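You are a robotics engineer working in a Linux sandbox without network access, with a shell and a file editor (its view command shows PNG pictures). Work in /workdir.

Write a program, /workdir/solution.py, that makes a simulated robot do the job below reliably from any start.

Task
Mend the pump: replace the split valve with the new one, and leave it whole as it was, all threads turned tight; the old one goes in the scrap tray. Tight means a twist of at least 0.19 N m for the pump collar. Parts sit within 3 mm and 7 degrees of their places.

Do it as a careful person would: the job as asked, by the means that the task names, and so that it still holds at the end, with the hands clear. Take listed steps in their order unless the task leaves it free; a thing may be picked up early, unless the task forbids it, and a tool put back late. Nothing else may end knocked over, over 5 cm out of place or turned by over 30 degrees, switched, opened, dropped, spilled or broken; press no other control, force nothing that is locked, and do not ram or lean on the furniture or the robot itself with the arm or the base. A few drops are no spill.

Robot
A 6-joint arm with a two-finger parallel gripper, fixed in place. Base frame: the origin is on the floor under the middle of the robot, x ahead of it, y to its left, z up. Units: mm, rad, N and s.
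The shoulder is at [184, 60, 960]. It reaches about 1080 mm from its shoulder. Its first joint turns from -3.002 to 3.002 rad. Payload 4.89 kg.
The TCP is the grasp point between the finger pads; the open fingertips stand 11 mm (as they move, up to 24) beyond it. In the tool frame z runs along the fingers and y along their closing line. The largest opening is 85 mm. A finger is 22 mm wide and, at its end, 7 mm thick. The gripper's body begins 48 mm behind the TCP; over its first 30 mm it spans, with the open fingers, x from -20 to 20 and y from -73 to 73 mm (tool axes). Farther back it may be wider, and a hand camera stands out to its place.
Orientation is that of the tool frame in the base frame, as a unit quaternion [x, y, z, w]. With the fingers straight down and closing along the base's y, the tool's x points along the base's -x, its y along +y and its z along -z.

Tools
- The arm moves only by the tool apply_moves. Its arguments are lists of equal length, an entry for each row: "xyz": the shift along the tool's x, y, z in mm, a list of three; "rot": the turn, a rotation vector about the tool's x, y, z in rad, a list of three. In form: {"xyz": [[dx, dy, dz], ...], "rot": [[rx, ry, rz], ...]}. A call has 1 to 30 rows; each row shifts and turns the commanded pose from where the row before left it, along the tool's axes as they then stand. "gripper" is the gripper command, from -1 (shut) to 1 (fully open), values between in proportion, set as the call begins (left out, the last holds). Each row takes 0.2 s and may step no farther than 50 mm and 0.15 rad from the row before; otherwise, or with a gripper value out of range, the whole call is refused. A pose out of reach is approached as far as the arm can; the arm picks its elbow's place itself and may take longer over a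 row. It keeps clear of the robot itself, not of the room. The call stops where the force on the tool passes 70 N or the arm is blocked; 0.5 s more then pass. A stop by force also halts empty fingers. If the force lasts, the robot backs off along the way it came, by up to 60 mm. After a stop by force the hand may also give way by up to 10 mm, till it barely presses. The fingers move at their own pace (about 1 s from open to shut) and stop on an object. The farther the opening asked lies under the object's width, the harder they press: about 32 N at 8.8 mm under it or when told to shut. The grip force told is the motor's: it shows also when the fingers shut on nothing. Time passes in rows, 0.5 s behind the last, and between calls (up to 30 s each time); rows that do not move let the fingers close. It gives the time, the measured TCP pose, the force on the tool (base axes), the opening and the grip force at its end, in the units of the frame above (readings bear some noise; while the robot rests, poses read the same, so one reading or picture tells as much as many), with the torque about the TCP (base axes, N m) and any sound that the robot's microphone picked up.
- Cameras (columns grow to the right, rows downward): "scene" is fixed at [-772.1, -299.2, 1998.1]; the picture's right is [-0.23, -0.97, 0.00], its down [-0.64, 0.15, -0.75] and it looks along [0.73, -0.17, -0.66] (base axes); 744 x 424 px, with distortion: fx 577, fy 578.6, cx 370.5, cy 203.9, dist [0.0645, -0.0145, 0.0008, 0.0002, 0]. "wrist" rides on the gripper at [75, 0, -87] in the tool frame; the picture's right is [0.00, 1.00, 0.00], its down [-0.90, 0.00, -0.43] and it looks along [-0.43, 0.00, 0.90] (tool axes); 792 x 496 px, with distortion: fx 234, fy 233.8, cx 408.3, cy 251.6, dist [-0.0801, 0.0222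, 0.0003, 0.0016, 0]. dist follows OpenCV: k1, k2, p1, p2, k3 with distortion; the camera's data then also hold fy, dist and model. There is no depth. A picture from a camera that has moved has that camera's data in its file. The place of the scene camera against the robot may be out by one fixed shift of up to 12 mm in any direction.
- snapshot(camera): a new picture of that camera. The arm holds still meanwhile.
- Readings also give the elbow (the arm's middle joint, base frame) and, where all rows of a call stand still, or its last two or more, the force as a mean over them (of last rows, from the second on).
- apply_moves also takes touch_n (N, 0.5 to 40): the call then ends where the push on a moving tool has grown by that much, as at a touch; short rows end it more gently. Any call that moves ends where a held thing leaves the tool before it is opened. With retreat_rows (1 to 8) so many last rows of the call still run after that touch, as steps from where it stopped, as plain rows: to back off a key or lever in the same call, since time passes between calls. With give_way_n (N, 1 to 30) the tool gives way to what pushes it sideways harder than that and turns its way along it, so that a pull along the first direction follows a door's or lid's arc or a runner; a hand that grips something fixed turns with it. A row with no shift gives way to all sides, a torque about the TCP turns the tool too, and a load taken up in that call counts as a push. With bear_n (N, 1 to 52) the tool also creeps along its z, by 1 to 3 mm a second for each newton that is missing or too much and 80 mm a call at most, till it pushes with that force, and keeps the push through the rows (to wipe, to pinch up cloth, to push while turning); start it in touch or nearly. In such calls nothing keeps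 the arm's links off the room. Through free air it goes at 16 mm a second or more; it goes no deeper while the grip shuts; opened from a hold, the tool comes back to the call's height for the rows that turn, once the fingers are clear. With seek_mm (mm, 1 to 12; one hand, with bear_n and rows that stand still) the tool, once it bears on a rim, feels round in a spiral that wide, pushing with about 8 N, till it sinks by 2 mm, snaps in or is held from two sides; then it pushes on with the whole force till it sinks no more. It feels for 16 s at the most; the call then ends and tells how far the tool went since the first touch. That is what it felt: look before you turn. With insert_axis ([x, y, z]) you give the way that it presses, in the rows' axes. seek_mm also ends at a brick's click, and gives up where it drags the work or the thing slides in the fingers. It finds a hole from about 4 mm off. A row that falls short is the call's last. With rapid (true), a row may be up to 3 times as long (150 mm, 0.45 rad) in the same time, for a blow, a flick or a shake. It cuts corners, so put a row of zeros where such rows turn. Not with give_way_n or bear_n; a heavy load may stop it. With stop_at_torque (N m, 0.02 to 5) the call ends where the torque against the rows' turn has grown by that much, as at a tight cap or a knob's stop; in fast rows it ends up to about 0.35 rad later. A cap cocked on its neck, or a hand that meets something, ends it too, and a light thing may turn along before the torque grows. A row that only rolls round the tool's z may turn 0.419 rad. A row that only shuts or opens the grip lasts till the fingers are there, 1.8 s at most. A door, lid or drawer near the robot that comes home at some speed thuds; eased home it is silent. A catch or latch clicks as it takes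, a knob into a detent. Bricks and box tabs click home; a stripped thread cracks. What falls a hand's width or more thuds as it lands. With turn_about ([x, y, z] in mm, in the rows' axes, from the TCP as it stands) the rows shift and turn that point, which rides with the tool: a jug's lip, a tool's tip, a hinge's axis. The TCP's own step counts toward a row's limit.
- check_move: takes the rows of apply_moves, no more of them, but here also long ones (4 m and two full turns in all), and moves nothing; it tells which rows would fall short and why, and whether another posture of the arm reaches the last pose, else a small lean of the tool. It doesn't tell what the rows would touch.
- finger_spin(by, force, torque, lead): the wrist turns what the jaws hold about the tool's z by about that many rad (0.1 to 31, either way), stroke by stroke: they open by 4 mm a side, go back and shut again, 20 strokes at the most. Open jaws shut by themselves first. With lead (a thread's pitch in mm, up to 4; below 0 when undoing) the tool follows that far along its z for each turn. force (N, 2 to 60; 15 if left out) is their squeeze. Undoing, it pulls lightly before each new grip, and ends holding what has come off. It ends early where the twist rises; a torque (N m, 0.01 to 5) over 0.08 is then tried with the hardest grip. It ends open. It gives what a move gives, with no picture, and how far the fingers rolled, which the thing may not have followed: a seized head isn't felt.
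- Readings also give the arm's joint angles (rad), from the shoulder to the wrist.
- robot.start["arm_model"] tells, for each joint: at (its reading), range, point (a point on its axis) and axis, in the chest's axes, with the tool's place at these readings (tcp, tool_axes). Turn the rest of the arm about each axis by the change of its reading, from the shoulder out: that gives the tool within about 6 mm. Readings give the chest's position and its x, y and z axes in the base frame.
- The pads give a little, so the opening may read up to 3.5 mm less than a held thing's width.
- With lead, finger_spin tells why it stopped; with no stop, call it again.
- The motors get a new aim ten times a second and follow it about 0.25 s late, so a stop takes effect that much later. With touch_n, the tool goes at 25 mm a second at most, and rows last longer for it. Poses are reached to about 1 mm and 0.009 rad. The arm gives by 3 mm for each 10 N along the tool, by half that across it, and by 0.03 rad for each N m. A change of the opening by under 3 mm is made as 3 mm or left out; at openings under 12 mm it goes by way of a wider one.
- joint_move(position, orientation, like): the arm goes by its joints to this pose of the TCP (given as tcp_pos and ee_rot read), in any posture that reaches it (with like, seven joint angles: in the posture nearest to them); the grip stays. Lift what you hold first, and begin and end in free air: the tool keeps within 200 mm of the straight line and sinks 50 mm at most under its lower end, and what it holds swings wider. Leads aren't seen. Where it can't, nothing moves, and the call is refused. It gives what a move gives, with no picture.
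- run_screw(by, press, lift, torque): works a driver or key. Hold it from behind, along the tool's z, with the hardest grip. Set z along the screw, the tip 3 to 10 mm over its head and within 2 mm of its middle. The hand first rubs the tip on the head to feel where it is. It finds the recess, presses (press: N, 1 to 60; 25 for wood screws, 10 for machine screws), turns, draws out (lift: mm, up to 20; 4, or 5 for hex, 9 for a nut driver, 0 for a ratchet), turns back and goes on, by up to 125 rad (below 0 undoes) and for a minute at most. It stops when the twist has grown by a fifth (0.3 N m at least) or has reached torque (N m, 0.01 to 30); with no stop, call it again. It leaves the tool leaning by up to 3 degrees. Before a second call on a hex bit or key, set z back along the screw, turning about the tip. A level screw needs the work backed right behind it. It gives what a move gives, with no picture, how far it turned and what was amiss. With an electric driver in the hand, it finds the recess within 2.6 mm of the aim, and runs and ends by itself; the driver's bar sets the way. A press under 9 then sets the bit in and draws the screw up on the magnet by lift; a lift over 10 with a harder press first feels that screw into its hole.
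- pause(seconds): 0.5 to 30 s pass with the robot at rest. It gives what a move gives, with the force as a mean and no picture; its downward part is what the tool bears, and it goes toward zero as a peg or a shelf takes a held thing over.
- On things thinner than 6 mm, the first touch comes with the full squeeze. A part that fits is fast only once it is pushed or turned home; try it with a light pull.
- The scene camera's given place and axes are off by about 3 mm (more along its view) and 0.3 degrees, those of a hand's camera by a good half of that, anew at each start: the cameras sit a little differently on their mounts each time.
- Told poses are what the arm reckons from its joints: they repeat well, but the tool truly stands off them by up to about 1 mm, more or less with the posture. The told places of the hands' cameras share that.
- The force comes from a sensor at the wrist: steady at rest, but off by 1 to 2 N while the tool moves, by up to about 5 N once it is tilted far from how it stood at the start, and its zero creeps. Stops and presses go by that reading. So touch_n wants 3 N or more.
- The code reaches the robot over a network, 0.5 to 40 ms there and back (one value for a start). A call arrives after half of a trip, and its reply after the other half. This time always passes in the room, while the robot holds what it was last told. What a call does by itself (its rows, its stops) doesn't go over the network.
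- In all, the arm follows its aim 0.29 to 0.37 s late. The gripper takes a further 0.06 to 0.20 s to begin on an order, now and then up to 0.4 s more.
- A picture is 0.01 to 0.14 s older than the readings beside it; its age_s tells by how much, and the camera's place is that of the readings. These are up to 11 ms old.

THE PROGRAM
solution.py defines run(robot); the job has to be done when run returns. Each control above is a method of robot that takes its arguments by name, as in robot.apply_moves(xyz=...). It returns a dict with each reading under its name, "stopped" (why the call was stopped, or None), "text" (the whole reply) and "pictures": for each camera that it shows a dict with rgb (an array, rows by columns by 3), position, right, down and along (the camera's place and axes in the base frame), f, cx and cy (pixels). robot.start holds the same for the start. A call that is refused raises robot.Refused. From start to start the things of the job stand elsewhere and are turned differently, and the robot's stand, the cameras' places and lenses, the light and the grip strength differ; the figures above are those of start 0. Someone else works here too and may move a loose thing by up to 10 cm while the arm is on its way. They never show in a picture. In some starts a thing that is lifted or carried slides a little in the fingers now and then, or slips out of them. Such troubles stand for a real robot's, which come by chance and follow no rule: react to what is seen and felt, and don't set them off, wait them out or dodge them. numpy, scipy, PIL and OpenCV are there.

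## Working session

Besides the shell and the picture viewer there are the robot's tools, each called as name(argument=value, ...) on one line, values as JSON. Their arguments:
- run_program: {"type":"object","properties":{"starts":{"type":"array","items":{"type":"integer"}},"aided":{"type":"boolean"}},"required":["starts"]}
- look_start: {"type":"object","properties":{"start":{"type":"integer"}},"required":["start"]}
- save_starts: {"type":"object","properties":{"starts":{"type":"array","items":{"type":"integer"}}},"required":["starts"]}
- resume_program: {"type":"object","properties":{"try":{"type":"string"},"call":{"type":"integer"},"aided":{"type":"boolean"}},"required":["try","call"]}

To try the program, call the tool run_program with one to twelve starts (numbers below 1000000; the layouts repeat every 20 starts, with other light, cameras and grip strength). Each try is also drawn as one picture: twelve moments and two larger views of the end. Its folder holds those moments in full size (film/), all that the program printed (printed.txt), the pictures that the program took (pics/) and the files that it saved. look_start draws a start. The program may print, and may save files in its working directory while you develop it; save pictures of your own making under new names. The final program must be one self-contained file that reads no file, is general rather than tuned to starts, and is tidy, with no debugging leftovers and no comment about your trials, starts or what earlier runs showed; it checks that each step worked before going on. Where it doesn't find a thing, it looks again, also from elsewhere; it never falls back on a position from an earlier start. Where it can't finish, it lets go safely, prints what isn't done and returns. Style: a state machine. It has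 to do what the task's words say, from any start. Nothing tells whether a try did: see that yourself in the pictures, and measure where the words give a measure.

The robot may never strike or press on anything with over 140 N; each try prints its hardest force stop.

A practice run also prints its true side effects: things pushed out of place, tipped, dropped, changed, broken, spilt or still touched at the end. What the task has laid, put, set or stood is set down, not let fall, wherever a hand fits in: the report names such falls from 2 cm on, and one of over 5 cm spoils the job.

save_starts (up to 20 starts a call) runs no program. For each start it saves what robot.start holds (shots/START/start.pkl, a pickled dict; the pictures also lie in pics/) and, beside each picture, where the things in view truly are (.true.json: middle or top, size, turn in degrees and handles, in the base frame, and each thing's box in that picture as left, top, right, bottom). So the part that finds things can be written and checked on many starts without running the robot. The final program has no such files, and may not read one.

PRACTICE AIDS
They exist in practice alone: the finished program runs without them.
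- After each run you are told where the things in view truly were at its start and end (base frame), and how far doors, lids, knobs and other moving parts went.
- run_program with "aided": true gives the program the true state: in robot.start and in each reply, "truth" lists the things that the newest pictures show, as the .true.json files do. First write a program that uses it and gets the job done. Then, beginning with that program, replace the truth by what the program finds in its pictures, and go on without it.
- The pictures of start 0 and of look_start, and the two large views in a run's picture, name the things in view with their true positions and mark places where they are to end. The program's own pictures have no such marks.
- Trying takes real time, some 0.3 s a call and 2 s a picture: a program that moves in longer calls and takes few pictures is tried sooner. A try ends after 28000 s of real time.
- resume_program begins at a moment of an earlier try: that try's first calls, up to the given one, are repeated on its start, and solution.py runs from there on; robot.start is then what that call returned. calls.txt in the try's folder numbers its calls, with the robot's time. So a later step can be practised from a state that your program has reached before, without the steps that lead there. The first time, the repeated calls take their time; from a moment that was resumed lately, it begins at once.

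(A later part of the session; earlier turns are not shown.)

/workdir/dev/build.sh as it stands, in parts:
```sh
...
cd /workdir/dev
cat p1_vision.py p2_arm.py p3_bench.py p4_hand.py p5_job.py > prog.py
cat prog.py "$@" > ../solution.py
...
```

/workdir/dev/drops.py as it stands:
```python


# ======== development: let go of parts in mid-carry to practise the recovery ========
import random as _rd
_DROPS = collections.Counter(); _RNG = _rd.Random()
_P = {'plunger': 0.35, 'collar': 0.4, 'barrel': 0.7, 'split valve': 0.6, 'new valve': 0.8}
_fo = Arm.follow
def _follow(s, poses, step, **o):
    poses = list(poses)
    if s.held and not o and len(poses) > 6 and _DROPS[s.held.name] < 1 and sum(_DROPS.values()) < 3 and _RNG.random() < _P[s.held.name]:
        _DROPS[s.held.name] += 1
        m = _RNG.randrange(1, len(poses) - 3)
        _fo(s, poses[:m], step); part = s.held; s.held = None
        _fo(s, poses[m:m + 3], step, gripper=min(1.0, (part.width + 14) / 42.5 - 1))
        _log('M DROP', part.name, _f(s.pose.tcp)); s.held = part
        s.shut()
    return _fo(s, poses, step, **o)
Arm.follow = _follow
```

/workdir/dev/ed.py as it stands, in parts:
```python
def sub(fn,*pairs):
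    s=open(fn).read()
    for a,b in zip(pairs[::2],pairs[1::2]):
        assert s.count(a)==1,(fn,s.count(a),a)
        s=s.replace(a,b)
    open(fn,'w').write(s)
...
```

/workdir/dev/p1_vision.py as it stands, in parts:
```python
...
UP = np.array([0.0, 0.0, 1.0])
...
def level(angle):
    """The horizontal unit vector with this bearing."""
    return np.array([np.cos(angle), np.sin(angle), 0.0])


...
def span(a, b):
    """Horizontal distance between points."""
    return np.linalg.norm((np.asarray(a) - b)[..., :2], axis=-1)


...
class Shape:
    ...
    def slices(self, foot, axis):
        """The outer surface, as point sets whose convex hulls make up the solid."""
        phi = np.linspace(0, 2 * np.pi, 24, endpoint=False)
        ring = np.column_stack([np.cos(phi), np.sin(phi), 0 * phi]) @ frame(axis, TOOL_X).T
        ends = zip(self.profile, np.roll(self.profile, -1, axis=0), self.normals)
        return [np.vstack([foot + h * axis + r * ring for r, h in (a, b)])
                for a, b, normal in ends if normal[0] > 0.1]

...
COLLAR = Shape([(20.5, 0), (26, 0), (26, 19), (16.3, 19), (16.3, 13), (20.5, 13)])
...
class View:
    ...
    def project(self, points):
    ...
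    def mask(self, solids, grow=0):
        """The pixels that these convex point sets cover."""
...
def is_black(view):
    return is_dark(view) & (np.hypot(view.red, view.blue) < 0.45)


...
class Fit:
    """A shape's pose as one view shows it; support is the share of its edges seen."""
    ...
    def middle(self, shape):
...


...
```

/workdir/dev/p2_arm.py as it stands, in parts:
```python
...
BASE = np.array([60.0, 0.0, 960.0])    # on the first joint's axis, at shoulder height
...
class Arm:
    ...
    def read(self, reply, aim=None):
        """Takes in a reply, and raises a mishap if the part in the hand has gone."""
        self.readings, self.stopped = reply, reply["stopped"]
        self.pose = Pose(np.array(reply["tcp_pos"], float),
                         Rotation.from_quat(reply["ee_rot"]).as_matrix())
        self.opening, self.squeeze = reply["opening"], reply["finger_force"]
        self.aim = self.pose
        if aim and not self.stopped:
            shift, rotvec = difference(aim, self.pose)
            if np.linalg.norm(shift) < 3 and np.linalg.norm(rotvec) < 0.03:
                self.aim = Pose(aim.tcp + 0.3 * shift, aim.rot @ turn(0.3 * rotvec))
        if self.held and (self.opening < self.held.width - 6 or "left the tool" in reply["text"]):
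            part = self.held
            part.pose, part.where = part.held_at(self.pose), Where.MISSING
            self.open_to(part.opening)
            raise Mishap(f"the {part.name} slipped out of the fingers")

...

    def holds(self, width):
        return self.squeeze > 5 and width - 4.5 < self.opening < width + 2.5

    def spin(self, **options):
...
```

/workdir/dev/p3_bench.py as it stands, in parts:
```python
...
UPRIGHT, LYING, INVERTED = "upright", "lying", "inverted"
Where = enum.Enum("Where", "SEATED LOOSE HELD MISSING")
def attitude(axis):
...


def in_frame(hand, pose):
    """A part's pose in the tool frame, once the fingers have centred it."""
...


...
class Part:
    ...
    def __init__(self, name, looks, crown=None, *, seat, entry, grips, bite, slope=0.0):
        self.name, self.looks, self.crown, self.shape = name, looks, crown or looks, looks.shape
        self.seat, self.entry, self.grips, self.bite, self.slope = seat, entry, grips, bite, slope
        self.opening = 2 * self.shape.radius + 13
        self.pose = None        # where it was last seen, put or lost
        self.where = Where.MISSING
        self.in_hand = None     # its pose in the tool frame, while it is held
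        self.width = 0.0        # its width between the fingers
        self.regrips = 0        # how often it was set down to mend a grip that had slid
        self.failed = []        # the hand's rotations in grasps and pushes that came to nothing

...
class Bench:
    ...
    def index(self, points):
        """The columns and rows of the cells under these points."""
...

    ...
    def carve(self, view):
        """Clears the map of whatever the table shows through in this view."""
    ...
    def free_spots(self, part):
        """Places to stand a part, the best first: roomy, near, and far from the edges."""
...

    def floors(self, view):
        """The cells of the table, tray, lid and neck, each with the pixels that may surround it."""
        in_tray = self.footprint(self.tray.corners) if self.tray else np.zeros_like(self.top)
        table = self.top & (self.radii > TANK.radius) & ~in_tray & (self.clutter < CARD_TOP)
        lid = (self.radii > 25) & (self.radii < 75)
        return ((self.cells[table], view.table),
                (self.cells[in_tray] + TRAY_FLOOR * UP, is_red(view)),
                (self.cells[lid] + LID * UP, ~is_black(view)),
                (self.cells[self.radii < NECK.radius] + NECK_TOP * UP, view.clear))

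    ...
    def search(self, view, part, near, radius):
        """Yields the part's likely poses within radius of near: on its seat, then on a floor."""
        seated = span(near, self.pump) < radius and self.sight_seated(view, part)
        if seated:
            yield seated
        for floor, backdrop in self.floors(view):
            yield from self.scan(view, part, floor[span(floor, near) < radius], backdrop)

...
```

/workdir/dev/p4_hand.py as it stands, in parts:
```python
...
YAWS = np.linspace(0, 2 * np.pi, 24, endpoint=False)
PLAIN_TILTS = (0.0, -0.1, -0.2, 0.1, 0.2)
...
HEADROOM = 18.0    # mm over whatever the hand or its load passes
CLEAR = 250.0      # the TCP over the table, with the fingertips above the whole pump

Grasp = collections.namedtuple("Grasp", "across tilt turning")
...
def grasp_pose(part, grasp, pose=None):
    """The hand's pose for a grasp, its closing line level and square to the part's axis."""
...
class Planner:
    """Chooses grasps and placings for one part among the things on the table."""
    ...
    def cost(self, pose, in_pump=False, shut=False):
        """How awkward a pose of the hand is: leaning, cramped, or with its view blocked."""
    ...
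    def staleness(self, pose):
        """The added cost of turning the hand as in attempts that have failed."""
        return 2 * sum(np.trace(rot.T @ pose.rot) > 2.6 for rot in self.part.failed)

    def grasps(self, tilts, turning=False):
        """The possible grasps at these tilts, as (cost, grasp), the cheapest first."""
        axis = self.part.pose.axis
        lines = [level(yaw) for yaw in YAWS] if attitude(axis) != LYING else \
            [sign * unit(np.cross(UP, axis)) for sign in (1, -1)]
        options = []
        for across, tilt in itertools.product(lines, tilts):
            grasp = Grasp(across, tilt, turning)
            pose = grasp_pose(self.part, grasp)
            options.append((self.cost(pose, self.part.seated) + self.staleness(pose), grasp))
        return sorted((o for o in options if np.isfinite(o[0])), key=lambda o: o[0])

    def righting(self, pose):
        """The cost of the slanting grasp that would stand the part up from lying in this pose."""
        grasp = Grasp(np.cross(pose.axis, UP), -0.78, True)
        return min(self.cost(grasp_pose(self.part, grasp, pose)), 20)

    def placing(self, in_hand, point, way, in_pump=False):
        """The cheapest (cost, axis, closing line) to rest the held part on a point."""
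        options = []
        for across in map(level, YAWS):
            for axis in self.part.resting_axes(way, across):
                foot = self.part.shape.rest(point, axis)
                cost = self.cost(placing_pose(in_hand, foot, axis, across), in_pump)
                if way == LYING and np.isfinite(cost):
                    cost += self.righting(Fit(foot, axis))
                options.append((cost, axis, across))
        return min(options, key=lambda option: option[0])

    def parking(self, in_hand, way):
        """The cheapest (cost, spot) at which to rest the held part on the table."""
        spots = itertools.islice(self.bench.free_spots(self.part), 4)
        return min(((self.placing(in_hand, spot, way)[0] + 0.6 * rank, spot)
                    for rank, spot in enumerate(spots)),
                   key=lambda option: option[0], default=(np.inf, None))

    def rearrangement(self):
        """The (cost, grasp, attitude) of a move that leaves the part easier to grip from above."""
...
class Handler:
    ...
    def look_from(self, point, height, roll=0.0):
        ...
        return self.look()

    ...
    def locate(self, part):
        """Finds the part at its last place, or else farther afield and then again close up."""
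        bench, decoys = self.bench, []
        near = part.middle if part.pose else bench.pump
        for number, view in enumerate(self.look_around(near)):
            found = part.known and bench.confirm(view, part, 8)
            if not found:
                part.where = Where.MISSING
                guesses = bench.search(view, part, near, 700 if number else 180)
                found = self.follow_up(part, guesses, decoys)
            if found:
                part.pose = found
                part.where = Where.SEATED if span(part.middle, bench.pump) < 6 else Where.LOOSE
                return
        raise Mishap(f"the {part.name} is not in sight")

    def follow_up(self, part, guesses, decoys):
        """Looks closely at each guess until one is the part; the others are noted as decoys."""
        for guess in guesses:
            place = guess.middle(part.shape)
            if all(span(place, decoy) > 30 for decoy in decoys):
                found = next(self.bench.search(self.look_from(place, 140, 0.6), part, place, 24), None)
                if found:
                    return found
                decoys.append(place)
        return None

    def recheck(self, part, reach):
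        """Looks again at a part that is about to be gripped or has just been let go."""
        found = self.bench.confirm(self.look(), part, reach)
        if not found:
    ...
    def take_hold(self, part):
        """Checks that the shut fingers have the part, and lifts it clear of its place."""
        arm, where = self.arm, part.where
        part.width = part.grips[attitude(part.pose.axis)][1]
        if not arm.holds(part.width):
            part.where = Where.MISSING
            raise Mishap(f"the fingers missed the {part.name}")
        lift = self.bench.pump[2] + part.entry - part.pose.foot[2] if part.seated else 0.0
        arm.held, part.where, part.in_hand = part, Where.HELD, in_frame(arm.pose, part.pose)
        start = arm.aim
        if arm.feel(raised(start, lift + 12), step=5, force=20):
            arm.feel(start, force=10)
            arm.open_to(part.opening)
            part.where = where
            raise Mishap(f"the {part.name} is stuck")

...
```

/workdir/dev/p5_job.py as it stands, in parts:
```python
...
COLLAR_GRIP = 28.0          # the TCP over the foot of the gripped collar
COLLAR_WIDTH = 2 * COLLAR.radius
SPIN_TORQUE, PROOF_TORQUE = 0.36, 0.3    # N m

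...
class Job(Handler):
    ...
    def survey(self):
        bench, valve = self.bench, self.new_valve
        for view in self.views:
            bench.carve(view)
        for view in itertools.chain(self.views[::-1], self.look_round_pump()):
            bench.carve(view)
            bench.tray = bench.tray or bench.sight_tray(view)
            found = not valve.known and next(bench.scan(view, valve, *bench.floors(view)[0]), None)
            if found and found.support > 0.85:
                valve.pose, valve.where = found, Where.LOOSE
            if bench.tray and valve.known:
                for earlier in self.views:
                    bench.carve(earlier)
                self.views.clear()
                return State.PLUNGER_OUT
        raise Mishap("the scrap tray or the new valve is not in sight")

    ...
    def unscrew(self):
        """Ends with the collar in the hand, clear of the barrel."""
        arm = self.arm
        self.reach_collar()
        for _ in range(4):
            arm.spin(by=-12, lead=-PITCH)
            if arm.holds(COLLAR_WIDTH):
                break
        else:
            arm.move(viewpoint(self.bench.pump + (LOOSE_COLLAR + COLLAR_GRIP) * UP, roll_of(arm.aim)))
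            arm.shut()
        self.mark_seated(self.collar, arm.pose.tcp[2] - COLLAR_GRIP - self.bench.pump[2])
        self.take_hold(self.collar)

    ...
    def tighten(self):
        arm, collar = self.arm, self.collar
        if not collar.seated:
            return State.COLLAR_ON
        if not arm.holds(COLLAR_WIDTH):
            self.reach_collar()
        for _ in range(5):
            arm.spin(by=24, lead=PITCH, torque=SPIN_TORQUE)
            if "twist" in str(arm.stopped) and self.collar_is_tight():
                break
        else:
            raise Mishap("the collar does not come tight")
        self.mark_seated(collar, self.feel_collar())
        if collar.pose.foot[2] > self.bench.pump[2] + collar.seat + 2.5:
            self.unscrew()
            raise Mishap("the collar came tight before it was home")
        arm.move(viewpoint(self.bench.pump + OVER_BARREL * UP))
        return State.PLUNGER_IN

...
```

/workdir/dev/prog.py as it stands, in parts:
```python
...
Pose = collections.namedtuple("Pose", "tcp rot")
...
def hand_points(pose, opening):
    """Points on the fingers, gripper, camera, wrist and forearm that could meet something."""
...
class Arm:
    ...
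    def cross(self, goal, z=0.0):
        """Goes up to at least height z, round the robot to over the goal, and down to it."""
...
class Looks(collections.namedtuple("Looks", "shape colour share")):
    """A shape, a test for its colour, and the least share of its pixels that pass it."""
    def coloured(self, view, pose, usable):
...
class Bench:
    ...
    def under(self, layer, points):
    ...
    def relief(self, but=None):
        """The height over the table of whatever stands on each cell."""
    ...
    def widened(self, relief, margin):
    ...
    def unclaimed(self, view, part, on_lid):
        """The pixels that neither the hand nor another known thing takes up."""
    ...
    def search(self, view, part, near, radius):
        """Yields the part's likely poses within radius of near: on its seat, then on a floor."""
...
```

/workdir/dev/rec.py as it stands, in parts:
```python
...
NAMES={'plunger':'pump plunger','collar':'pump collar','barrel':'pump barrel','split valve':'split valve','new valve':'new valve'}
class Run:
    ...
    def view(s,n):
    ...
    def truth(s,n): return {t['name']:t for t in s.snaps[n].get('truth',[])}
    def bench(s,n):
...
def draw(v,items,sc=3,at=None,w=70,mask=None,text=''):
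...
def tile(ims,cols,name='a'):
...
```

```bash
cd /workdir/dev; for r in 58:valve 45:barrel 59:valve; do echo == $r; grep -A400 -m1 "${r#*:} slipped" ../runs/024_start${r%:*}/log.txt | grep -E '^(V|M)' | awk '{k=$3} {if(k!=p)n=0; p=k; if(n++<2)print}' | cut -c1-150 | head -14; done;  grep -A300 -m1 "@128" ../runs/024_start40/log.txt | grep -E '^(V rearr|M)|gripper.: -1' | cut -c1-150 | head -12
```

```text
== 58:valve
M SCRAP_VALVE @96 the split valve slipped out of the fingers
V search @100 split valve OK (482.0 -624.9 835.0) ax(0.84 -0.55 0.00) sc1.45 su0.96 col0.68 err(1.2 -0.2 -0.0) truetilt 90 0.7s
V search @103 split valve NO (482.1 -625.4 835.0) ax(0.82 -0.57 0.00) sc1.17 su0.77 col0.54 err(1.1 -1.1 -0.0) truetilt 90 0.9s
V search @103 split valve OK (482.0 -624.9 835.0) ax(0.84 -0.55 0.00) sc1.45 su0.95 col0.68 err(1.2 -0.2 -0.0) truetilt 90 0.0s
V search @106 split valve OK (780.5 -638.8 750.0) ax(-0.82 -0.57 0.00) sc1.66 su0.90 col0.42  0.6s
V search @109 split valve NO (770.9 -677.0 740.0) ax(0.00 0.00 1.00) sc1.16 su0.64 col0.07  0.7s
V search @109 split valve OK (781.0 -638.7 750.0) ax(-0.83 -0.56 0.00) sc1.66 su0.90 col0.43  0.0s
V search @112 split valve NO (884.6 -346.6 750.0) ax(0.23 -0.97 0.00) sc1.48 su0.56 col0.15  0.8s
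V search @114 split valve OK (777.8 -692.9 750.0) ax(-0.55 0.84 0.00) sc1.10 su0.66 col0.51 err(273.5 -44.6 -85.0) truetilt 90 0.9s
V search @117 split valve NO (771.8 -677.1 740.0) ax(0.00 0.00 1.00) sc1.32 su0.69 col0.03  0.7s
V search @117 split valve OK (481.5 -624.0 835.0) ax(0.84 -0.55 0.00) sc1.57 su0.90 col0.65  0.5s
V search @120 split valve OK (480.3 -625.0 835.0) ax(0.83 -0.56 0.00) sc1.51 su0.96 col0.36 err(-0.7 -0.6 -0.0) truetilt 90 1.5s
V search @120 split valve OK (480.3 -625.0 835.0) ax(0.82 -0.57 0.00) sc1.51 su0.95 col0.36 err(-0.7 -0.6 -0.0) truetilt 90 0.0s
V search @122 split valve OK (482.1 -623.8 835.0) ax(0.83 -0.56 0.00) sc2.20 su0.91 col0.34 err(1.1 0.6 -0.0) truetilt 90 1.8s
== 45:barrel
M BARREL_OFF @86 the barrel slipped out of the fingers
V search @90 barrel NO (393.2 -696.0 739.5) ax(0.00 0.00 1.00) sc0.61 su0.50 col0.54 err(-238.8 -318.0 17.5) truetilt 90 2.7s
V search @93 barrel OK (598.5 -570.6 844.3) ax(-0.06 1.00 -0.07) sc1.34 su0.75 col0.50 err(-35.3 -160.8 87.9) truetilt 90 3.5s
V search @96 barrel NO (617.0 -572.4 844.3) ax(-0.19 0.98 -0.07) sc0.72 su0.49 col0.92 err(-21.2 -163.1 87.9) truetilt 90 2.3s
V search @96 barrel OK (586.8 -559.2 844.3) ax(-0.18 0.98 -0.07) sc1.09 su0.74 col0.86 err(-51.1 -149.8 87.9) truetilt 90 0.0s
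V search @99 barrel OK (922.2 -659.6 759.3) ax(-0.99 -0.15 -0.07) sc1.07 su0.79 col0.99 err(258.7 -286.6 2.9) truetilt 90 3.4s
V search @102 barrel NO (860.1 -674.3 759.3) ax(0.92 0.39 -0.07) sc0.64 su0.46 col0.88 err(257.4 -283.7 2.9) truetilt 90 1.7s
V search @102 barrel NO (1065.8 -427.9 759.3) ax(-0.06 1.00 -0.07) sc1.33 su0.52 col0.07 err(431.8 -18.1 2.9) truetilt 90 2.9s
V search @105 barrel NO (382.9 -829.2 763.3) ax(0.99 -0.10 -0.07) sc1.37 su0.66 col0.00 err(-217.3 -454.3 6.9) truetilt 90 5.9s
V search @107 barrel OK (922.1 -661.2 759.3) ax(-0.99 -0.08 -0.07) sc1.11 su0.78 col1.00 err(258.3 -285.7 2.9) truetilt 90 4.2s
V search @107 barrel NO (641.6 -411.4 759.3) ax(-0.45 0.89 -0.07) sc1.09 su0.68 col0.77 err(-4.8 -4.9 2.9) truetilt 90 4.3s
V search @109 barrel OK (610.3 -351.7 759.3) ax(0.47 -0.88 -0.07) sc2.15 su0.91 col0.94 err(-6.5 -1.8 2.9) truetilt 90 3.7s
V search @112 barrel NO (618.9 -347.2 759.3) ax(0.38 -0.92 -0.07) sc0.90 su0.65 col0.87 err(-0.9 1.3 2.9) truetilt 90 1.5s
V search @112 barrel OK (614.4 -349.1 759.3) ax(0.47 -0.88 -0.07) sc1.98 su0.87 col0.91 err(-2.7 0.8 2.9) truetilt 90 0.0s
== 59:valve
M SCRAP_VALVE @72 the split valve slipped out of the fingers
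V search @76 split valve NO (374.8 -423.7 753.4) ax(-0.09 -1.00 0.00) sc0.71 su0.66 col0.07 err(-234.7 78.4 -81.6) truetilt 90 1.4s
V search @79 split valve NO (108.3 -997.8 749.4) ax(-0.85 0.53 0.00) sc1.19 su0.69 col0.00  0.6s
V search @81 split valve NO (1181.0 -275.6 749.4) ax(-1.00 0.02 0.00) sc1.35 su0.50 col0.00 err(556.0 243.6 -85.6) truetilt 90 0.6s
V search @83 split valve OK (820.4 -586.2 749.4) ax(-0.28 0.96 0.00) sc1.25 su0.82 col0.69 err(207.6 -50.9 -85.6) truetilt 90 0.8s
V search @86 split valve NO (840.0 -569.8 739.4) ax(0.00 0.00 1.00) sc1.31 su0.87 col0.89  0.6s
V search @86 split valve OK (820.5 -586.3 749.4) ax(-0.29 0.96 0.00) sc1.25 su0.82 col0.69  0.0s
V search @89 split valve NO (1059.5 -249.7 749.4) ax(0.30 -0.95 0.00) sc1.39 su0.52 col0.25 err(456.7 253.1 -85.6) truetilt 90 2.3s
V search @91 split valve NO (858.0 -564.4 749.4) ax(1.00 -0.01 0.00) sc1.49 su0.76 col0.51 err(267.0 -45.6 -85.6) truetilt 90 1.0s
V search @93 split valve OK (822.0 -568.8 749.4) ax(-0.27 0.96 0.00) sc1.06 su0.67 col0.63 err(209.4 -33.5 -85.6) truetilt 90 0.9s
V search @93 split valve OK (822.1 -569.0 749.4) ax(-0.27 0.96 0.00) sc1.03 su0.65 col0.63 err(209.5 -33.6 -85.6) truetilt 90 0.0s
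V search @96 split valve NO (598.2 -532.2 834.4) ax(0.55 0.83 0.00) sc1.17 su0.93 col0.46 err(-0.4 1.0 -0.6) truetilt 90 0.8s
V search @96 split valve OK (599.4 -531.9 834.4) ax(0.56 0.83 0.00) sc1.83 su0.90 col0.35 err(1.0 1.2 -0.6) truetilt 90 0.0s
V search @99 split valve NO (862.0 -573.2 749.4) ax(-0.98 -0.18 0.00) sc2.44 su1.00 col0.97 err(237.2 -57.2 -85.6) truetilt 90 1.4s
M BARREL_OFF @128 the fingers missed the barrel
V rearrange 6.2 0.0 inverted 1.1s
 144 t390 apply 1 {'gripper': -1.0} (220.1 -799.9 789.6) j-0.76 F(0 0 1) Tz0.00 op39.7 26.1
M BARREL_OFF @144 the fingers missed the barrel
V rearrange 6.2 0.0 inverted 1.1s
 161 t423 apply 1 {'gripper': -1.0} (219.9 -799.7 789.6) j0.81 F(0 0 1) Tz0.01 op39.0 26.5
M BARREL_OFF @161 the fingers missed the barrel
V rearrange 6.3 0.0 inverted 1.0s
 178 t458 apply 1 {'gripper': -1.0} (220.1 -799.8 789.6) j-1.54 F(1 -0 0) Tz0.00 op38.4 26.2
M BARREL_OFF @178 the fingers missed the barrel
V rearrange 6.3 0.0 inverted 1.1s
 195 t492 apply 1 {'gripper': -1.0} (219.3 -799.1 789.5) j1.60 F(0 -0 1) Tz0.01 op38.4 25.9
```

```bash
cd /workdir/dev; cat > t5.py <<'EOF'
from rec import *
ims=[]
for run,name,n in (('024_start58','split valve',103),('024_start59','split valve',96),('024_start45','barrel',112),('024_start45','barrel',109)):
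    R=Run(run); t=R.truth(n)[NAMES[name]]; b,P=R.bench(n); p=P[name]; v=R.view(n)
    ims.append(draw(v,[],sc=1.2,at=t['centre'],w=125,text=run[-2:]+' '+name,mask=b.unclaimed(v,p,True)))
tile(ims,4)
EOF
python3 t5.py; grep -E '^(V rearr|M)' ../runs/024_start5[235]/log.txt ../runs/024_start46/log.txt | cut -c13-130 | awk -F/ '{if($1!=p)n=0;p=$1; if(n++<19)print}' | sed 's/.log.txt//'
```

```text
start52:M DROP plunger (420.8 619.2 998.0)
start52:M PLUNGER_OUT @31 the plunger slipped out of the fingers
start52:V rearrange 8.2 0.2 lying 2.3s
start52:M PLUNGER_OUT @50 the plunger slipped out of the fingers
start52:V rearrange 10.4 0.35 lying 1.7s
start52:V rearrange 1.7 -0.78 upright 1.9s
start52:M DROP barrel (475.5 639.8 975.7)
start52:M BARREL_OFF @140 the barrel slipped out of the fingers
start52:V rearrange 44.5 -0.61 upright 1.8s
start52:M BARREL_OFF @156 something is in the way of the barrel
start52:V rearrange 46.5 -0.61 upright 2.0s
start52:V rearr push (448 542 860) (509 577 860) 0.4s
start52:V rearrange 57.7 0.1 lying 1.3s
start52:M BARREL_OFF @183 something is in the way of the barrel
start52:V rearrange 59.7 0.1 lying 1.4s
start52:V rearr push (456 546 860) (517 581 860) 0.5s
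start52:V rearrange 57.7 0.1 lying 1.3s
start52:M BARREL_OFF @207 something is in the way of the barrel
start52:V rearrange 59.7 0.1 lying 1.3s
start53:M DROP collar (432.4 -635.5 947.1)
start53:M COLLAR_OFF @45 the collar slipped out of the fingers
start53:V rearrange 34.6 0.0 lying 1.6s
start53:M COLLAR_OFF @60 something is in the way of the collar
start53:V rearrange 36.6 0.0 lying 1.7s
start53:V rearr push (413 -662 775) (462 -711 775) 0.4s
start53:V rearrange 8.3 0.2 lying 2.1s
start53:V rearrange 1.6 -0.61 upright 1.7s
start53:M DROP barrel (530.8 -654.3 935.6)
start53:M BARREL_OFF @154 the barrel slipped out of the fingers
start53:V rearrange 3.9 0.78 upright 1.9s
start53:M BARREL_OFF @166 something is in the way of the barrel
start53:V rearrange 5.9 0.78 upright 1.9s
start53:M BARREL_OFF @188 something is in the way of the barrel
start53:V rearrange 7.9 0.78 upright 1.9s
start53:M BARREL_OFF @206 something is in the way of the barrel
start53:V rearrange 9.9 0.78 upright 2.1s
start53:M BARREL_OFF @219 something is in the way of the barrel
start53:V rearrange 10.8 0.0 lying 2.2s
start55:M DROP split valve (290.6 -505.6 909.4)
start55:M SCRAP_VALVE @76 the split valve slipped out of the fingers
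start55:M DROP new valve (542.9 -471.2 894.7)
start55:M VALVE_IN @134 the new valve slipped out of the fingers
start55:V rearrange 2.3 0.78 upright 2.3s
start55:V rearrange 7.0 0.5 upright 0.6s
start55:V rearrange 7.0 0.5 upright 0.5s
start55:V rearrange 7.0 0.5 upright 0.6s
start55:V rearrange 7.0 0.5 upright 0.5s
start55:V rearrange 7.0 0.5 upright 0.5s
start55:M VALVE_IN @254 the new valve cannot be gripped from above
start55:V rearrange 7.0 0.5 upright 0.6s
start55:V rearrange 7.0 0.5 upright 0.5s
start55:V rearrange 7.0 0.5 upright 0.4s
start55:V rearrange 7.0 0.5 upright 0.5s
start55:V rearrange 7.0 0.5 upright 0.4s
start55:V rearrange 7.0 0.5 upright 0.5s
start55:M VALVE_IN @367 the new valve cannot be gripped from above
start55:V rearrange 7.0 0.5 upright 0.6s
start46:M DROP plunger (610.3 303.6 996.4)
start46:M PLUNGER_OUT @29 the plunger slipped out of the fingers
start46:V rearrange 73.4 -0.61 upright 2.2s
start46:M PLUNGER_OUT @38 something is in the hand's way
start46:V rearrange 73.8 0.61 upright 1.9s
start46:V rearr push (673 294 770) (691 361 770) 0.4s
start46:V rearrange 73.4 -0.61 upright 2.1s
start46:M PLUNGER_OUT @59 something is in the hand's way
start46:V rearrange 73.8 0.61 upright 2.3s
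start46:V rearr push (692 305 770) (692 375 770) 0.5s
start46:V rearrange 71.7 -0.78 upright 2.1s
start46:M PLUNGER_OUT @80 something is in the hand's way
start46:V rearrange 72.1 0.78 upright 2.0s
start46:V rearr push (748 384 770) (680 365 770) 0.4s
start46:V rearrange 37.3 -0.35 lying 2.2s
start46:M PLUNGER_OUT @123 the plunger is not where it was
start46:M PLUNGER_OUT @163 the plunger is not in sight
start46:M PLUNGER_OUT @201 the plunger is not in sight
start46:M PLUNGER_OUT @239 the plunger is not in sight
```

View /workdir/pics/a.png

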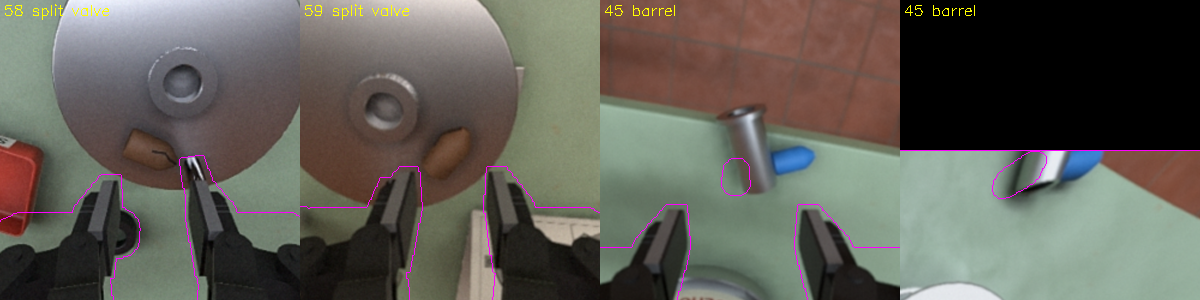

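```bash
cd /workdir/dev; cat > t5.py <<'EOF'
from rec import *
old=Looks.matches
def m(s,v,f,u,least=1.0):
    r=old(s,v,f,u,least); sol=s.shape.slices(f.foot,f.axis); ring=v.mask(sol,grow=7)&~v.mask(sol,grow=2)&u
    print('   ',f.middle(s.shape).round(0),f.axis.round(2),round(f.score,2),round(f.support,2),'col',round(s.coloured(v,f,u),2),r,'black',is_black(v)[ring].mean().round(2),'table',v.table[ring].mean().round(2)); return r
Looks.matches=m
for run,name,n in (('024_start58','split valve',103),('024_start59','split valve',96),('024_start59','split valve',76),('024_start45','barrel',112)):
    R=Run(run); t=R.truth(n)[NAMES[name]]; b,P=R.bench(n); p=P[name]; v=R.view(n)
    c=np.array(t['centre']); u=v.project(c).round().astype(int)
    print(run,n,c,u,'red blue light',[round(float(x[u[1],u[0]]),2) for x in (v.red,v.blue,v.light)],'top',b.under(b.top,c),'clutter',b.under(b.clutter,c), b.pump.round())
    f=next(b.search(v,p,c,24),None); print(f and f.foot)
EOF
python3 t5.py 2>&1 | awk '/^024/{n=0} {if(n++<4 || !/^   /)print}'
```

```text
024_start58 103 [ 495. -634.  835.] [408 248] red blue light [0.37, -0.05, -0.76] top True clutter 0.0 [ 520. -595.  740.]
    [ 496. -635.  835.] [ 0.82 -0.57  0.  ] 1.17 0.77 col 0.54 True black 0.63 table 0.0
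    [ 496. -635.  835.] [ 0.82 -0.57  0.  ] 1.17 0.77 col 0.54 True black 0.63 table 0.0
    [ 496. -635.  835.] [ 0.82 -0.57  0.  ] 1.17 0.77 col 0.54 True black 0.64 table 0.0
None
024_start59 96 [ 608. -519.  835.] [402 256] red blue light [0.38, -0.06, -0.62] top True clutter 0.0 [ 569. -495.  739.]
    [ 608. -518.  834.] [0.55 0.83 0.  ] 1.17 0.93 col 0.46 True black 0.7 table 0.0
    [ 608. -518.  834.] [0.56 0.83 0.  ] 1.17 0.93 col 0.46 True black 0.7 table 0.0
    [ 608. -520.  834.] [0.63 0.78 0.  ] 1.13 0.95 col 0.46 True black 0.7 table 0.0
None
024_start59 76 [ 608. -519.  835.] [481 320] red blue light [0.37, -0.04, -0.74] top True clutter 0.0 [ 569. -495.  739.]
None
024_start45 112 [ 632. -378.  754.] [416 227] red blue light [0.15, 0.16, -0.29] top True clutter 0.0 [ 620. -595.  739.]
    [ 624. -379.  757.] [ 0.41 -0.91 -0.07] 0.9 0.68 col 0.75 False black 0.01 table 0.49
    [ 631. -377.  757.] [ 0.38 -0.92 -0.07] 0.9 0.65 col 0.87 False black 0.0 table 0.5
    [ 627. -382.  757.] [-0.42  0.9  -0.07] 0.85 0.59 col 0.73 False black 0.02 table 0.56
None
```

```bash
cd /workdir/dev; grep -B5 -m2 "in the way of the barrel" ../runs/024_start53/log.txt | cut -c1-170; cat > t5.py <<'EOF'
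from rec import *
R=Run('024_start53'); b,P=R.bench(164); p=P['barrel']
for n in (166,188,206,219):
    r=[x for x in R.rec if x[0]==n and x[1]=='apply_moves'][0][3]
    pose=Pose(np.array(r['tcp_pos']),Rotation.from_quat(r['ee_rot']).as_matrix())
    pts=hand_points(pose,p.opening); rel=b.widened(b.relief(p),4)
    d=b.pump[2]+b.under(rel,pts)-pts[:,2]; i=np.argsort(-d)[:2]
    print(n,pose.tcp,pose.rot[:,2].round(2),r['force'],r['wrist_torque'],d[i].round(),((pts[i]-pose.tcp)@pose.rot).round(), np.round(np.cross(r['force'],r['wrist_torque'])/np.dot(r['force'],r['force'])*1000@pose.rot))
print(b.tray, {k:(q.where.name,q.pose.foot.round()) for k,q in P.items()}); print([(k,t['centre']) for k,t in R.truth(164).items()])
ims=[draw(R.view(n),[],sc=0.75) for n in sorted(R.snaps) if 154<n<166][-2:]
tile(ims,2)
EOF
python3 t5.py
```

```text
 162 t412 apply 30  (479.0 -784.7 879.9) j-2.14 F(-0 1 -0) Tz0.11 op52.1 0.1
 163 t414 apply 3  (479.0 -785.0 826.6) j-2.14 F(0 1 0) Tz0.09 op52.1 0.0
V confirm @164 barrel OK (451.2 -824.3 760.0) ax(0.57 0.82 -0.07) sc1.25 su0.83 col0.88 err(-1.5 -1.2 0.6) truetilt 94 0.1s
 165 t415 apply 2  (478.9 -784.7 826.3) j-2.16 F(-0 1 -0) Tz0.13 op52.1 0.2
 166 t418 apply 13 {'touch_n': 6} (478.9 -785.1 778.3) j-2.16 F(-1 1 0) Tz0.14 op52.1 0.0 stopped in row 12: touch
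M BARREL_OFF @166 something is in the way of the barrel
--
 184 t482 apply 30  (478.5 -783.7 880.5) j-2.15 F(-0 1 -0) Tz0.11 op52.1 0.1
 185 t483 apply 3  (478.5 -783.6 827.2) j-2.16 F(-0 1 0) Tz0.13 op52.1 0.1
V confirm @186 barrel OK (451.0 -824.4 760.0) ax(0.57 0.82 -0.07) sc1.30 su0.82 col0.88 err(-1.6 -1.3 0.6) truetilt 94 0.2s
 187 t485 apply 2  (478.0 -785.3 827.4) j-2.16 F(-1 1 0) Tz0.15 op52.1 0.0
 188 t488 apply 13 {'touch_n': 6} (478.0 -785.6 776.8) j-2.16 F(-0 1 0) Tz0.14 op52.1 0.1 stopped in row 12: touch
M BARREL_OFF @188 something is in the way of the barrel
166 [ 478.9 -785.1  778.3] [-0.4  -0.57 -0.71] [-0.8, 0.8, 0.0] [-0.1, -0.02, 0.14] [-11. -14.] [[ -43.   -0. -124.]
 [ -40.  -16. -124.]] [ -34.  -21. -139.]
188 [ 478.  -785.6  776.8] [-0.4  -0.57 -0.71] [-0.3, 1.3, 0.1] [-0.16, 0.0, 0.14] [-10. -12.] [[ -43.   -0. -124.]
 [ -40.  -16. -124.]] [  31.  -75. -132.]
206 [ 478.5 -784.5  777.7] [-0.4  -0.58 -0.71] [-0.5, 1.0, -0.7] [-0.19, 0.04, 0.13] [-11. -13.] [[ -43.    0. -124.]
 [ -40.  -16. -124.]] [ -36.  -10. -171.]
219 [ 478.9 -785.4  776. ] [-0.4  -0.57 -0.72] [-0.9, 1.0, -0.4] [-0.15, 0.0, 0.15] [-10. -13.] [[ -43.    0. -124.]
 [ -40.  -16. -124.]] [ -37.   -5. -141.]
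Tray(middle=array([ 351.57020256, -742.47669761,  740.38245028]), corners=array([[ 280.15241691, -702.17159049,  740.38245028],
       [ 294.29456779, -801.16655509,  740.38245028],
       [ 422.9879882 , -782.78181998,  740.38245028],
       [ 408.84583732, -683.78682487,  740.38245028]])) {'plunger': ('LOOSE', array([ 422., -586.,  740.])), 'collar': ('LOOSE', array([ 294., -593.,  740.])), 'barrel': ('LOOSE', array([ 451., -823.,  760.])), 'split valve': ('SEATED', array([ 619., -646.,  825.])), 'new valve': ('LOOSE', array([ 747., -550.,  740.]))}Traceback (most recent call last):
  File "/workdir/dev/t5.py", line 9, in <module>
    print(b.tray, {k:(q.where.name,q.pose.foot.round()) for k,q in P.items()}); print([(k,t['centre']) for k,t in R.truth(164).items()])
                                                                                          ~^^^^^^^^^^
KeyError: 'centre'
```

View /workdir/pics/a.png

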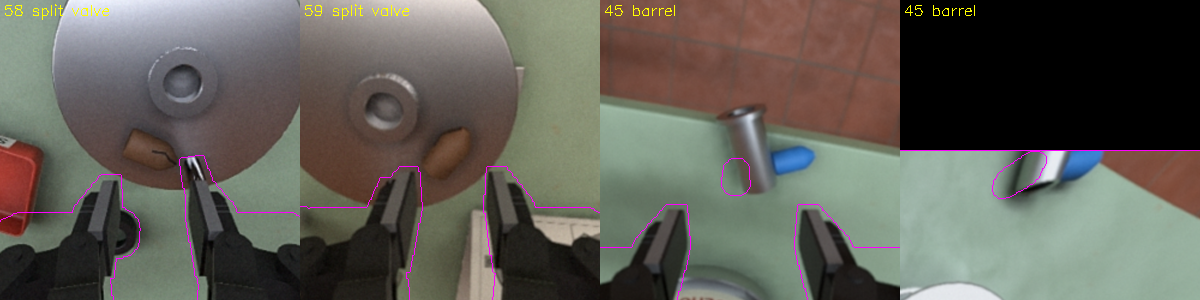

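```bash
cd /workdir/dev; grep -A200 "rearrange 37.3" ../runs/024_start46/log.txt | grep -E '^(V|M)' | awk '{k=$3} {if(k!=p)n=0; p=k; if(n++<1)print}' | cut -c1-150 | head -14; cat > t5.py <<'EOF'
from rec import *
R=Run('024_start46'); ims=[]
for n in [k for k in sorted(R.states) if k>115 and 'pump plunger' in R.truth(k)][:8]:
    b,P=R.bench(n); p=P['plunger']; t=R.truth(n)['pump plunger']; v=R.view(n)
    ims.append(draw(v,[],sc=1.5,at=t['centre'],w=100,text=str(n),mask=b.unclaimed(v,p,False)))
print(t['centre'],b.pump)
tile(ims,4)
EOF
python3 t5.py
```

```text
V rearrange 37.3 -0.35 lying 2.2s
V confirm @120 plunger OK (701.0 408.1 745.6) ax(-0.69 -0.71 0.13) sc1.93 su0.90 col0.30 err(-0.8 -1.4 -5.1) truetilt 82 0.3s
V confirm @123 plunger NO (707.1 412.6 750.9) ax(-0.71 -0.69 0.13) sc1.22 su0.60 col0.17 err(4.7 3.7 0.2) truetilt 82 0.2s
V search @128 plunger OK (701.1 408.6 745.6) ax(-0.70 -0.71 0.13) sc1.98 su0.99 col0.65 err(-0.8 -0.7 -5.1) truetilt 82 1.2s
V search @131 plunger NO (700.4 408.5 745.6) ax(-0.69 -0.71 0.13) sc1.55 su0.85 col0.15 err(-1.3 -1.0 -5.1) truetilt 82 1.2s
V search @133 plunger NO None col0.00  0.0s
V search @136 plunger OK (699.2 409.4 745.6) ax(-0.67 -0.73 0.13) sc1.52 su0.78 col0.55 err(-1.8 -0.7 -5.1) truetilt 82 1.6s
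V search @138 plunger NO (644.9 -89.5 745.6) ax(-0.60 0.79 0.13) sc1.21 su0.53 col0.06 err(-53.8 -449.4 -5.1) truetilt 82 4.5s
V search @140 plunger OK (700.4 409.0 745.6) ax(-0.68 -0.72 0.13) sc1.52 su0.81 col0.49 err(-1.2 -0.7 -5.1) truetilt 82 2.2s
V search @142 plunger OK (701.0 406.4 745.6) ax(-0.69 -0.71 0.13) sc1.58 su0.82 col0.34 err(-0.9 -3.0 -5.1) truetilt 82 1.4s
V search @144 plunger OK (700.1 408.4 745.6) ax(-0.70 -0.71 0.13) sc1.51 su0.88 col0.42 err(-1.8 -0.9 -5.1) truetilt 82 1.9s
V search @146 plunger NO (710.1 -16.6 749.6) ax(-0.98 -0.14 0.13) sc0.84 su0.49 col0.91 err(-1.3 -407.2 -1.1) truetilt 82 2.9s
V search @148 plunger NO (598.4 -4.1 749.6) ax(-0.12 0.98 0.13) sc1.02 su0.56 col0.81 err(-84.6 -357.6 -1.1) truetilt 82 2.8s
V search @150 plunger OK (700.7 410.8 745.6) ax(-0.69 -0.71 0.13) sc1.59 su0.80 col0.52 err(-1.0 1.2 -5.1) truetilt 82 2.1s
[679.0, 386.0, 755.0] [544.8443223  369.62347685 734.88491882]
```

View /workdir/pics/a.png

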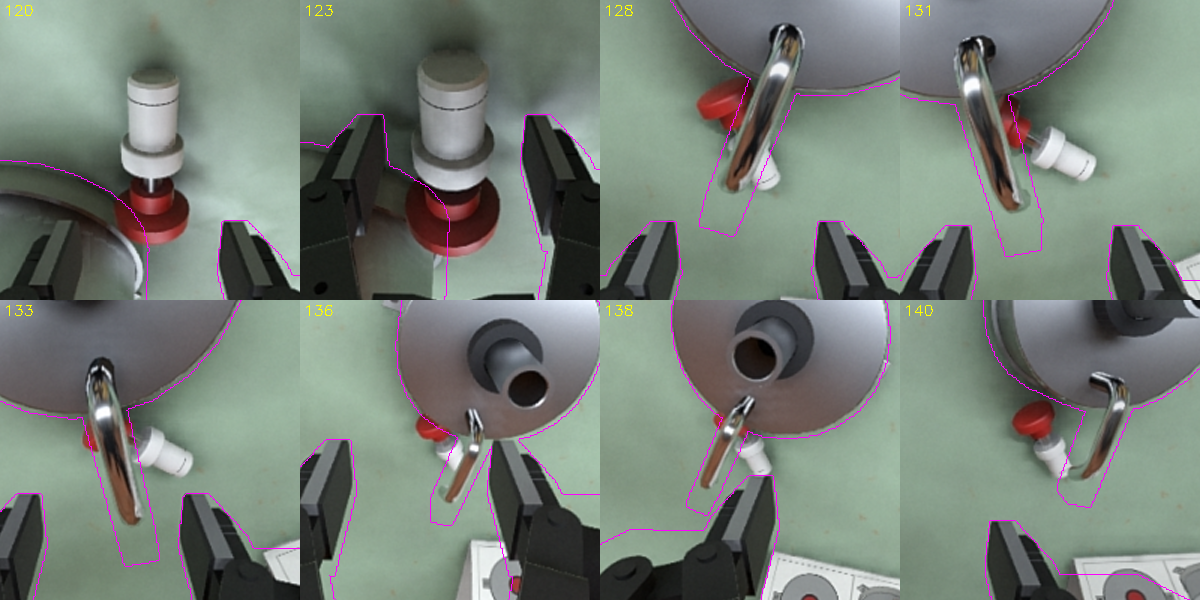

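```bash
cd /workdir/runs; for d in 02[0-4]_start*; do awk '/^V pump/{z=$5} /^S PLUNGER_OUT/{if(!p){p=1; gsub(/\)/,"",z); printf "%.1f ", z-740}}' $d/log.txt; done; echo; for d in 01[0-9]_start* 02[0-3]_start*; do grep -q 'M DROP' $d/log.txt 2>/dev/null || grep -h -E '^M .*(slipped|slid)' $d/log.txt 2>/dev/null; done | sed -E 's/.*@[0-9]+ //' | sort | uniq -c
```

```text
-4.3 1.0 -1.8 0.1 0.4 -3.4 -2.9 -3.4 1.1 -0.6 1.3 -0.8 0.0 0.4 1.1 -3.8 -0.8 -3.6 -1.5 -2.5 -0.9 -1.4 -4.2 0.0 -3.4 -1.3 -1.1 -0.6 -3.8 -1.0 -0.5 -0.3 -2.0 -0.4 -0.2 -1.4 1.5 -0.7 -0.7 -3.1 -1.5 -5.1 -0.8 -3.6 0.4 -0.9 -2.9 -1.4 
      9 the barrel slipped out of the fingers
      3 the collar slipped out of the fingers
      1 the new valve slipped out of the fingers
      1 the split valve slipped out of the fingers
```

```bash
cd /workdir/dev; cat ed.py; cat > t6.py <<'EOF'
from ed import *
sub('p3_bench.py',
'''    def floors(self, view):
        """The cells of the table, tray, lid and neck, each with the pixels that may surround it."""
''','''    def floors(self, view, part):
        """The cells of the table, tray, lid and neck, each with the pixels that may surround the part."""
''',
'''        lid = (self.radii > 25) & (self.radii < 75)
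''','''        lid = (self.radii > 25) & (self.radii < 75)
        mirrored_hand = is_black(view) & part.looks.colour(view)
''',
'''LID * UP, ~is_black(view)),''','''LID * UP, ~mirrored_hand),''',
'''in self.floors(view):''','''in self.floors(view, part):''')
sub('p5_job.py','''*bench.floors(view)[0])''','''*bench.floors(view, valve)[0])''',
'''            if arm.holds(COLLAR_WIDTH):''','''            if arm.holds(self.collar):''',
'''        if not arm.holds(COLLAR_WIDTH):''','''        if not arm.holds(collar):''',
'''COLLAR_WIDTH = 2 * COLLAR.radius
''','')
sub('p2_arm.py','''    def holds(self, width):
        return self.squeeze > 5 and width - 4.5 < self.opening < width + 2.5
''','''    def holds(self, part):
        """Whether the fingers squeeze something as wide as the part is at its grip or its rim."""
        width = part.grips[attitude(part.pose.axis)][1]
        return self.squeeze > 5 and width - 4.5 < self.opening < 2 * part.shape.radius + 2.5
''',
'''(self.opening < self.held.width - 6 or''','''(self.opening < self.held.narrowest - 6 or''')
sub('p3_bench.py','''        self.opening = 2 * self.shape.radius + 13
''','''        self.opening = 2 * self.shape.radius + 13
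        self.narrowest = min(width for _, width in grips.values())
''','''        self.width = 0.0        # its width between the fingers
''','')
sub('p4_hand.py','''        part.width = part.grips[attitude(part.pose.axis)][1]
        if not arm.holds(part.width):''','''        if not arm.holds(part):''',
'''        return 2 * sum(np.trace''','''        return 8 * sum(np.trace''',
'''CLEAR = 250.0 ''','''CLOSE_ROLLS = (0.6, -1.2, 2.3)    # of the hand, in successive close looks at one place
CLEAR = 250.0 ''',
'''        """Looks closely at each guess until one is the part; the others are noted as decoys."""
        for guess in guesses:
            place = guess.middle(part.shape)
            if all(span(place, decoy) > 30 for decoy in decoys):
                found = next(self.bench.search(self.look_from(place, 140, 0.6), part, place, 24), None)
                if found:
                    return found
                decoys.append(place)
        return None
''','''        """Looks closely at each guess until one is the part; the others are noted as decoys."""
        earlier = len(decoys)
        for guess in guesses:
            place = guess.middle(part.shape)
            looks = [i for i, decoy in enumerate(decoys) if span(place, decoy) < 30]
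            if len(looks) < len(CLOSE_ROLLS) and all(i < earlier for i in looks):
                view = self.look_from(place, 140, CLOSE_ROLLS[len(looks)])
                found = next(self.bench.search(view, part, place, 24), None)
                if found:
                    return found
                decoys.append(place)
        return None
''',
'''    def righting(self, pose):
        """The cost of the slanting grasp that would stand the part up from lying in this pose."""
        grasp = Grasp(np.cross(pose.axis, UP), -0.78, True)
        return min(self.cost(grasp_pose(self.part, grasp, pose)), 20)
''','''    def regrasping(self, pose):
        """The cost of the next grasp in this pose: slanting to stand the part up, else plain."""
        if attitude(pose.axis) == LYING:
            grasps = [Grasp(np.cross(pose.axis, UP), -0.78, True)]
        else:
            grasps = [Grasp(level(yaw), tilt, False) for yaw in YAWS[::3] for tilt in (0.0, -0.2)]
        return min(20, *(self.cost(grasp_pose(self.part, grasp, pose)) for grasp in grasps))
''',
'''cost += self.righting(Fit(foot, axis))''','''cost += self.regrasping(Fit(foot, axis))''',
'''        spots = itertools.islice(self.bench.free_spots(self.part), 4)
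        return min(((self.placing(in_hand, spot, way)[0] + 0.6 * rank, spot)
                    for rank, spot in enumerate(spots)),
                   key=lambda option: option[0], default=(np.inf, None))
''','''        options = []
        for rank, spot in zip(range(4), self.bench.free_spots(self.part)):
            later = self.regrasping(Fit(spot, UP)) if way == UPRIGHT else 0.0
            options.append((self.placing(in_hand, spot, way)[0] + later + 0.6 * rank, spot))
        return min(options, key=lambda option: option[0], default=(np.inf, None))
''',
'''                part.where = Where.MISSING
                guesses =''','''                part.where = Where.MISSING
                bench.carve(view)
                guesses =''')
EOF
python3 t6.py; sed -i 's/part.width + 14/s.opening + 16/' drops.py; ./build.sh harness.py drops.py; cat > t5.py <<'EOF'
from rec import *
R=Run('024_start55'); n=[k for k in sorted(R.states) if k>200][0]; b,P=R.bench(n); p=P['new valve']
print(p.where,p.pose.foot,b.pump)
p.where=Where.LOOSE; p.pose=Fit(np.array([152,-614,740.]),UP)
pl=Planner(b,p); print([ (round(c,1),g.tilt) for c,g in pl.grasps(PLAIN_TILTS)[:3]]); c,g,th=pl.rearrangement(); print(c,g,th)
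print(pl.parking(in_frame(grasp_pose(p,g),p.pose),UPRIGHT)); print([s.round() for s in itertools.islice(b.free_spots(p),8)])
rel=b.relief(p); im=cv2.applyColorMap(np.uint8(rel*255/270),cv2.COLORMAP_JET); im[~b.top]//=2
cv2.circle(im,tuple(b.index(p.pose.foot).tolist()),3,(255,255,255)); cv2.circle(im,tuple(b.index(BASE).tolist()),5,(255,255,255))
tile([cv2.resize(im[::-1],None,fx=2,fy=2,interpolation=0)],1)
EOF
python3 t5.py
```

```text
def sub(fn,*pairs):
    s=open(fn).read()
    for a,b in zip(pairs[::2],pairs[1::2]):
        assert s.count(a)==1,(fn,s.count(a),a)
        s=s.replace(a,b)
    open(fn,'w').write(s)
def between(fn,a,b,new):
    s=open(fn).read();i=s.index(a);j=s.index(b,i) if b else len(s)
    open(fn,'w').write(s[:i]+new+s[j:])
1600 prog.py
Where.LOOSE [ 152.04662537 -613.43787654  739.60850641] [ 520.33686351 -493.80064282  739.59934706]
[(np.float64(48.8), 0.2), (np.float64(49.2), -0.2), (np.float64(49.5), 0.2)]
8.2898353916016 Grasp(across=array([1., 0., 0.]), tilt=0.5, turning=False) upright
(np.float64(1.7798120279356837), array([ 136.33686351, -701.80064282,  739.59934706]))
[array([ 152., -614.,  740.]), array([ 136., -702.,  740.]), array([ 372., -570.,  740.]), array([ 356., -766.,  740.]), array([ 164., -770.,  740.]), array([ 688., -538.,  740.]), array([ 464., -674.,  740.]), array([ 664., -606.,  740.])]
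```

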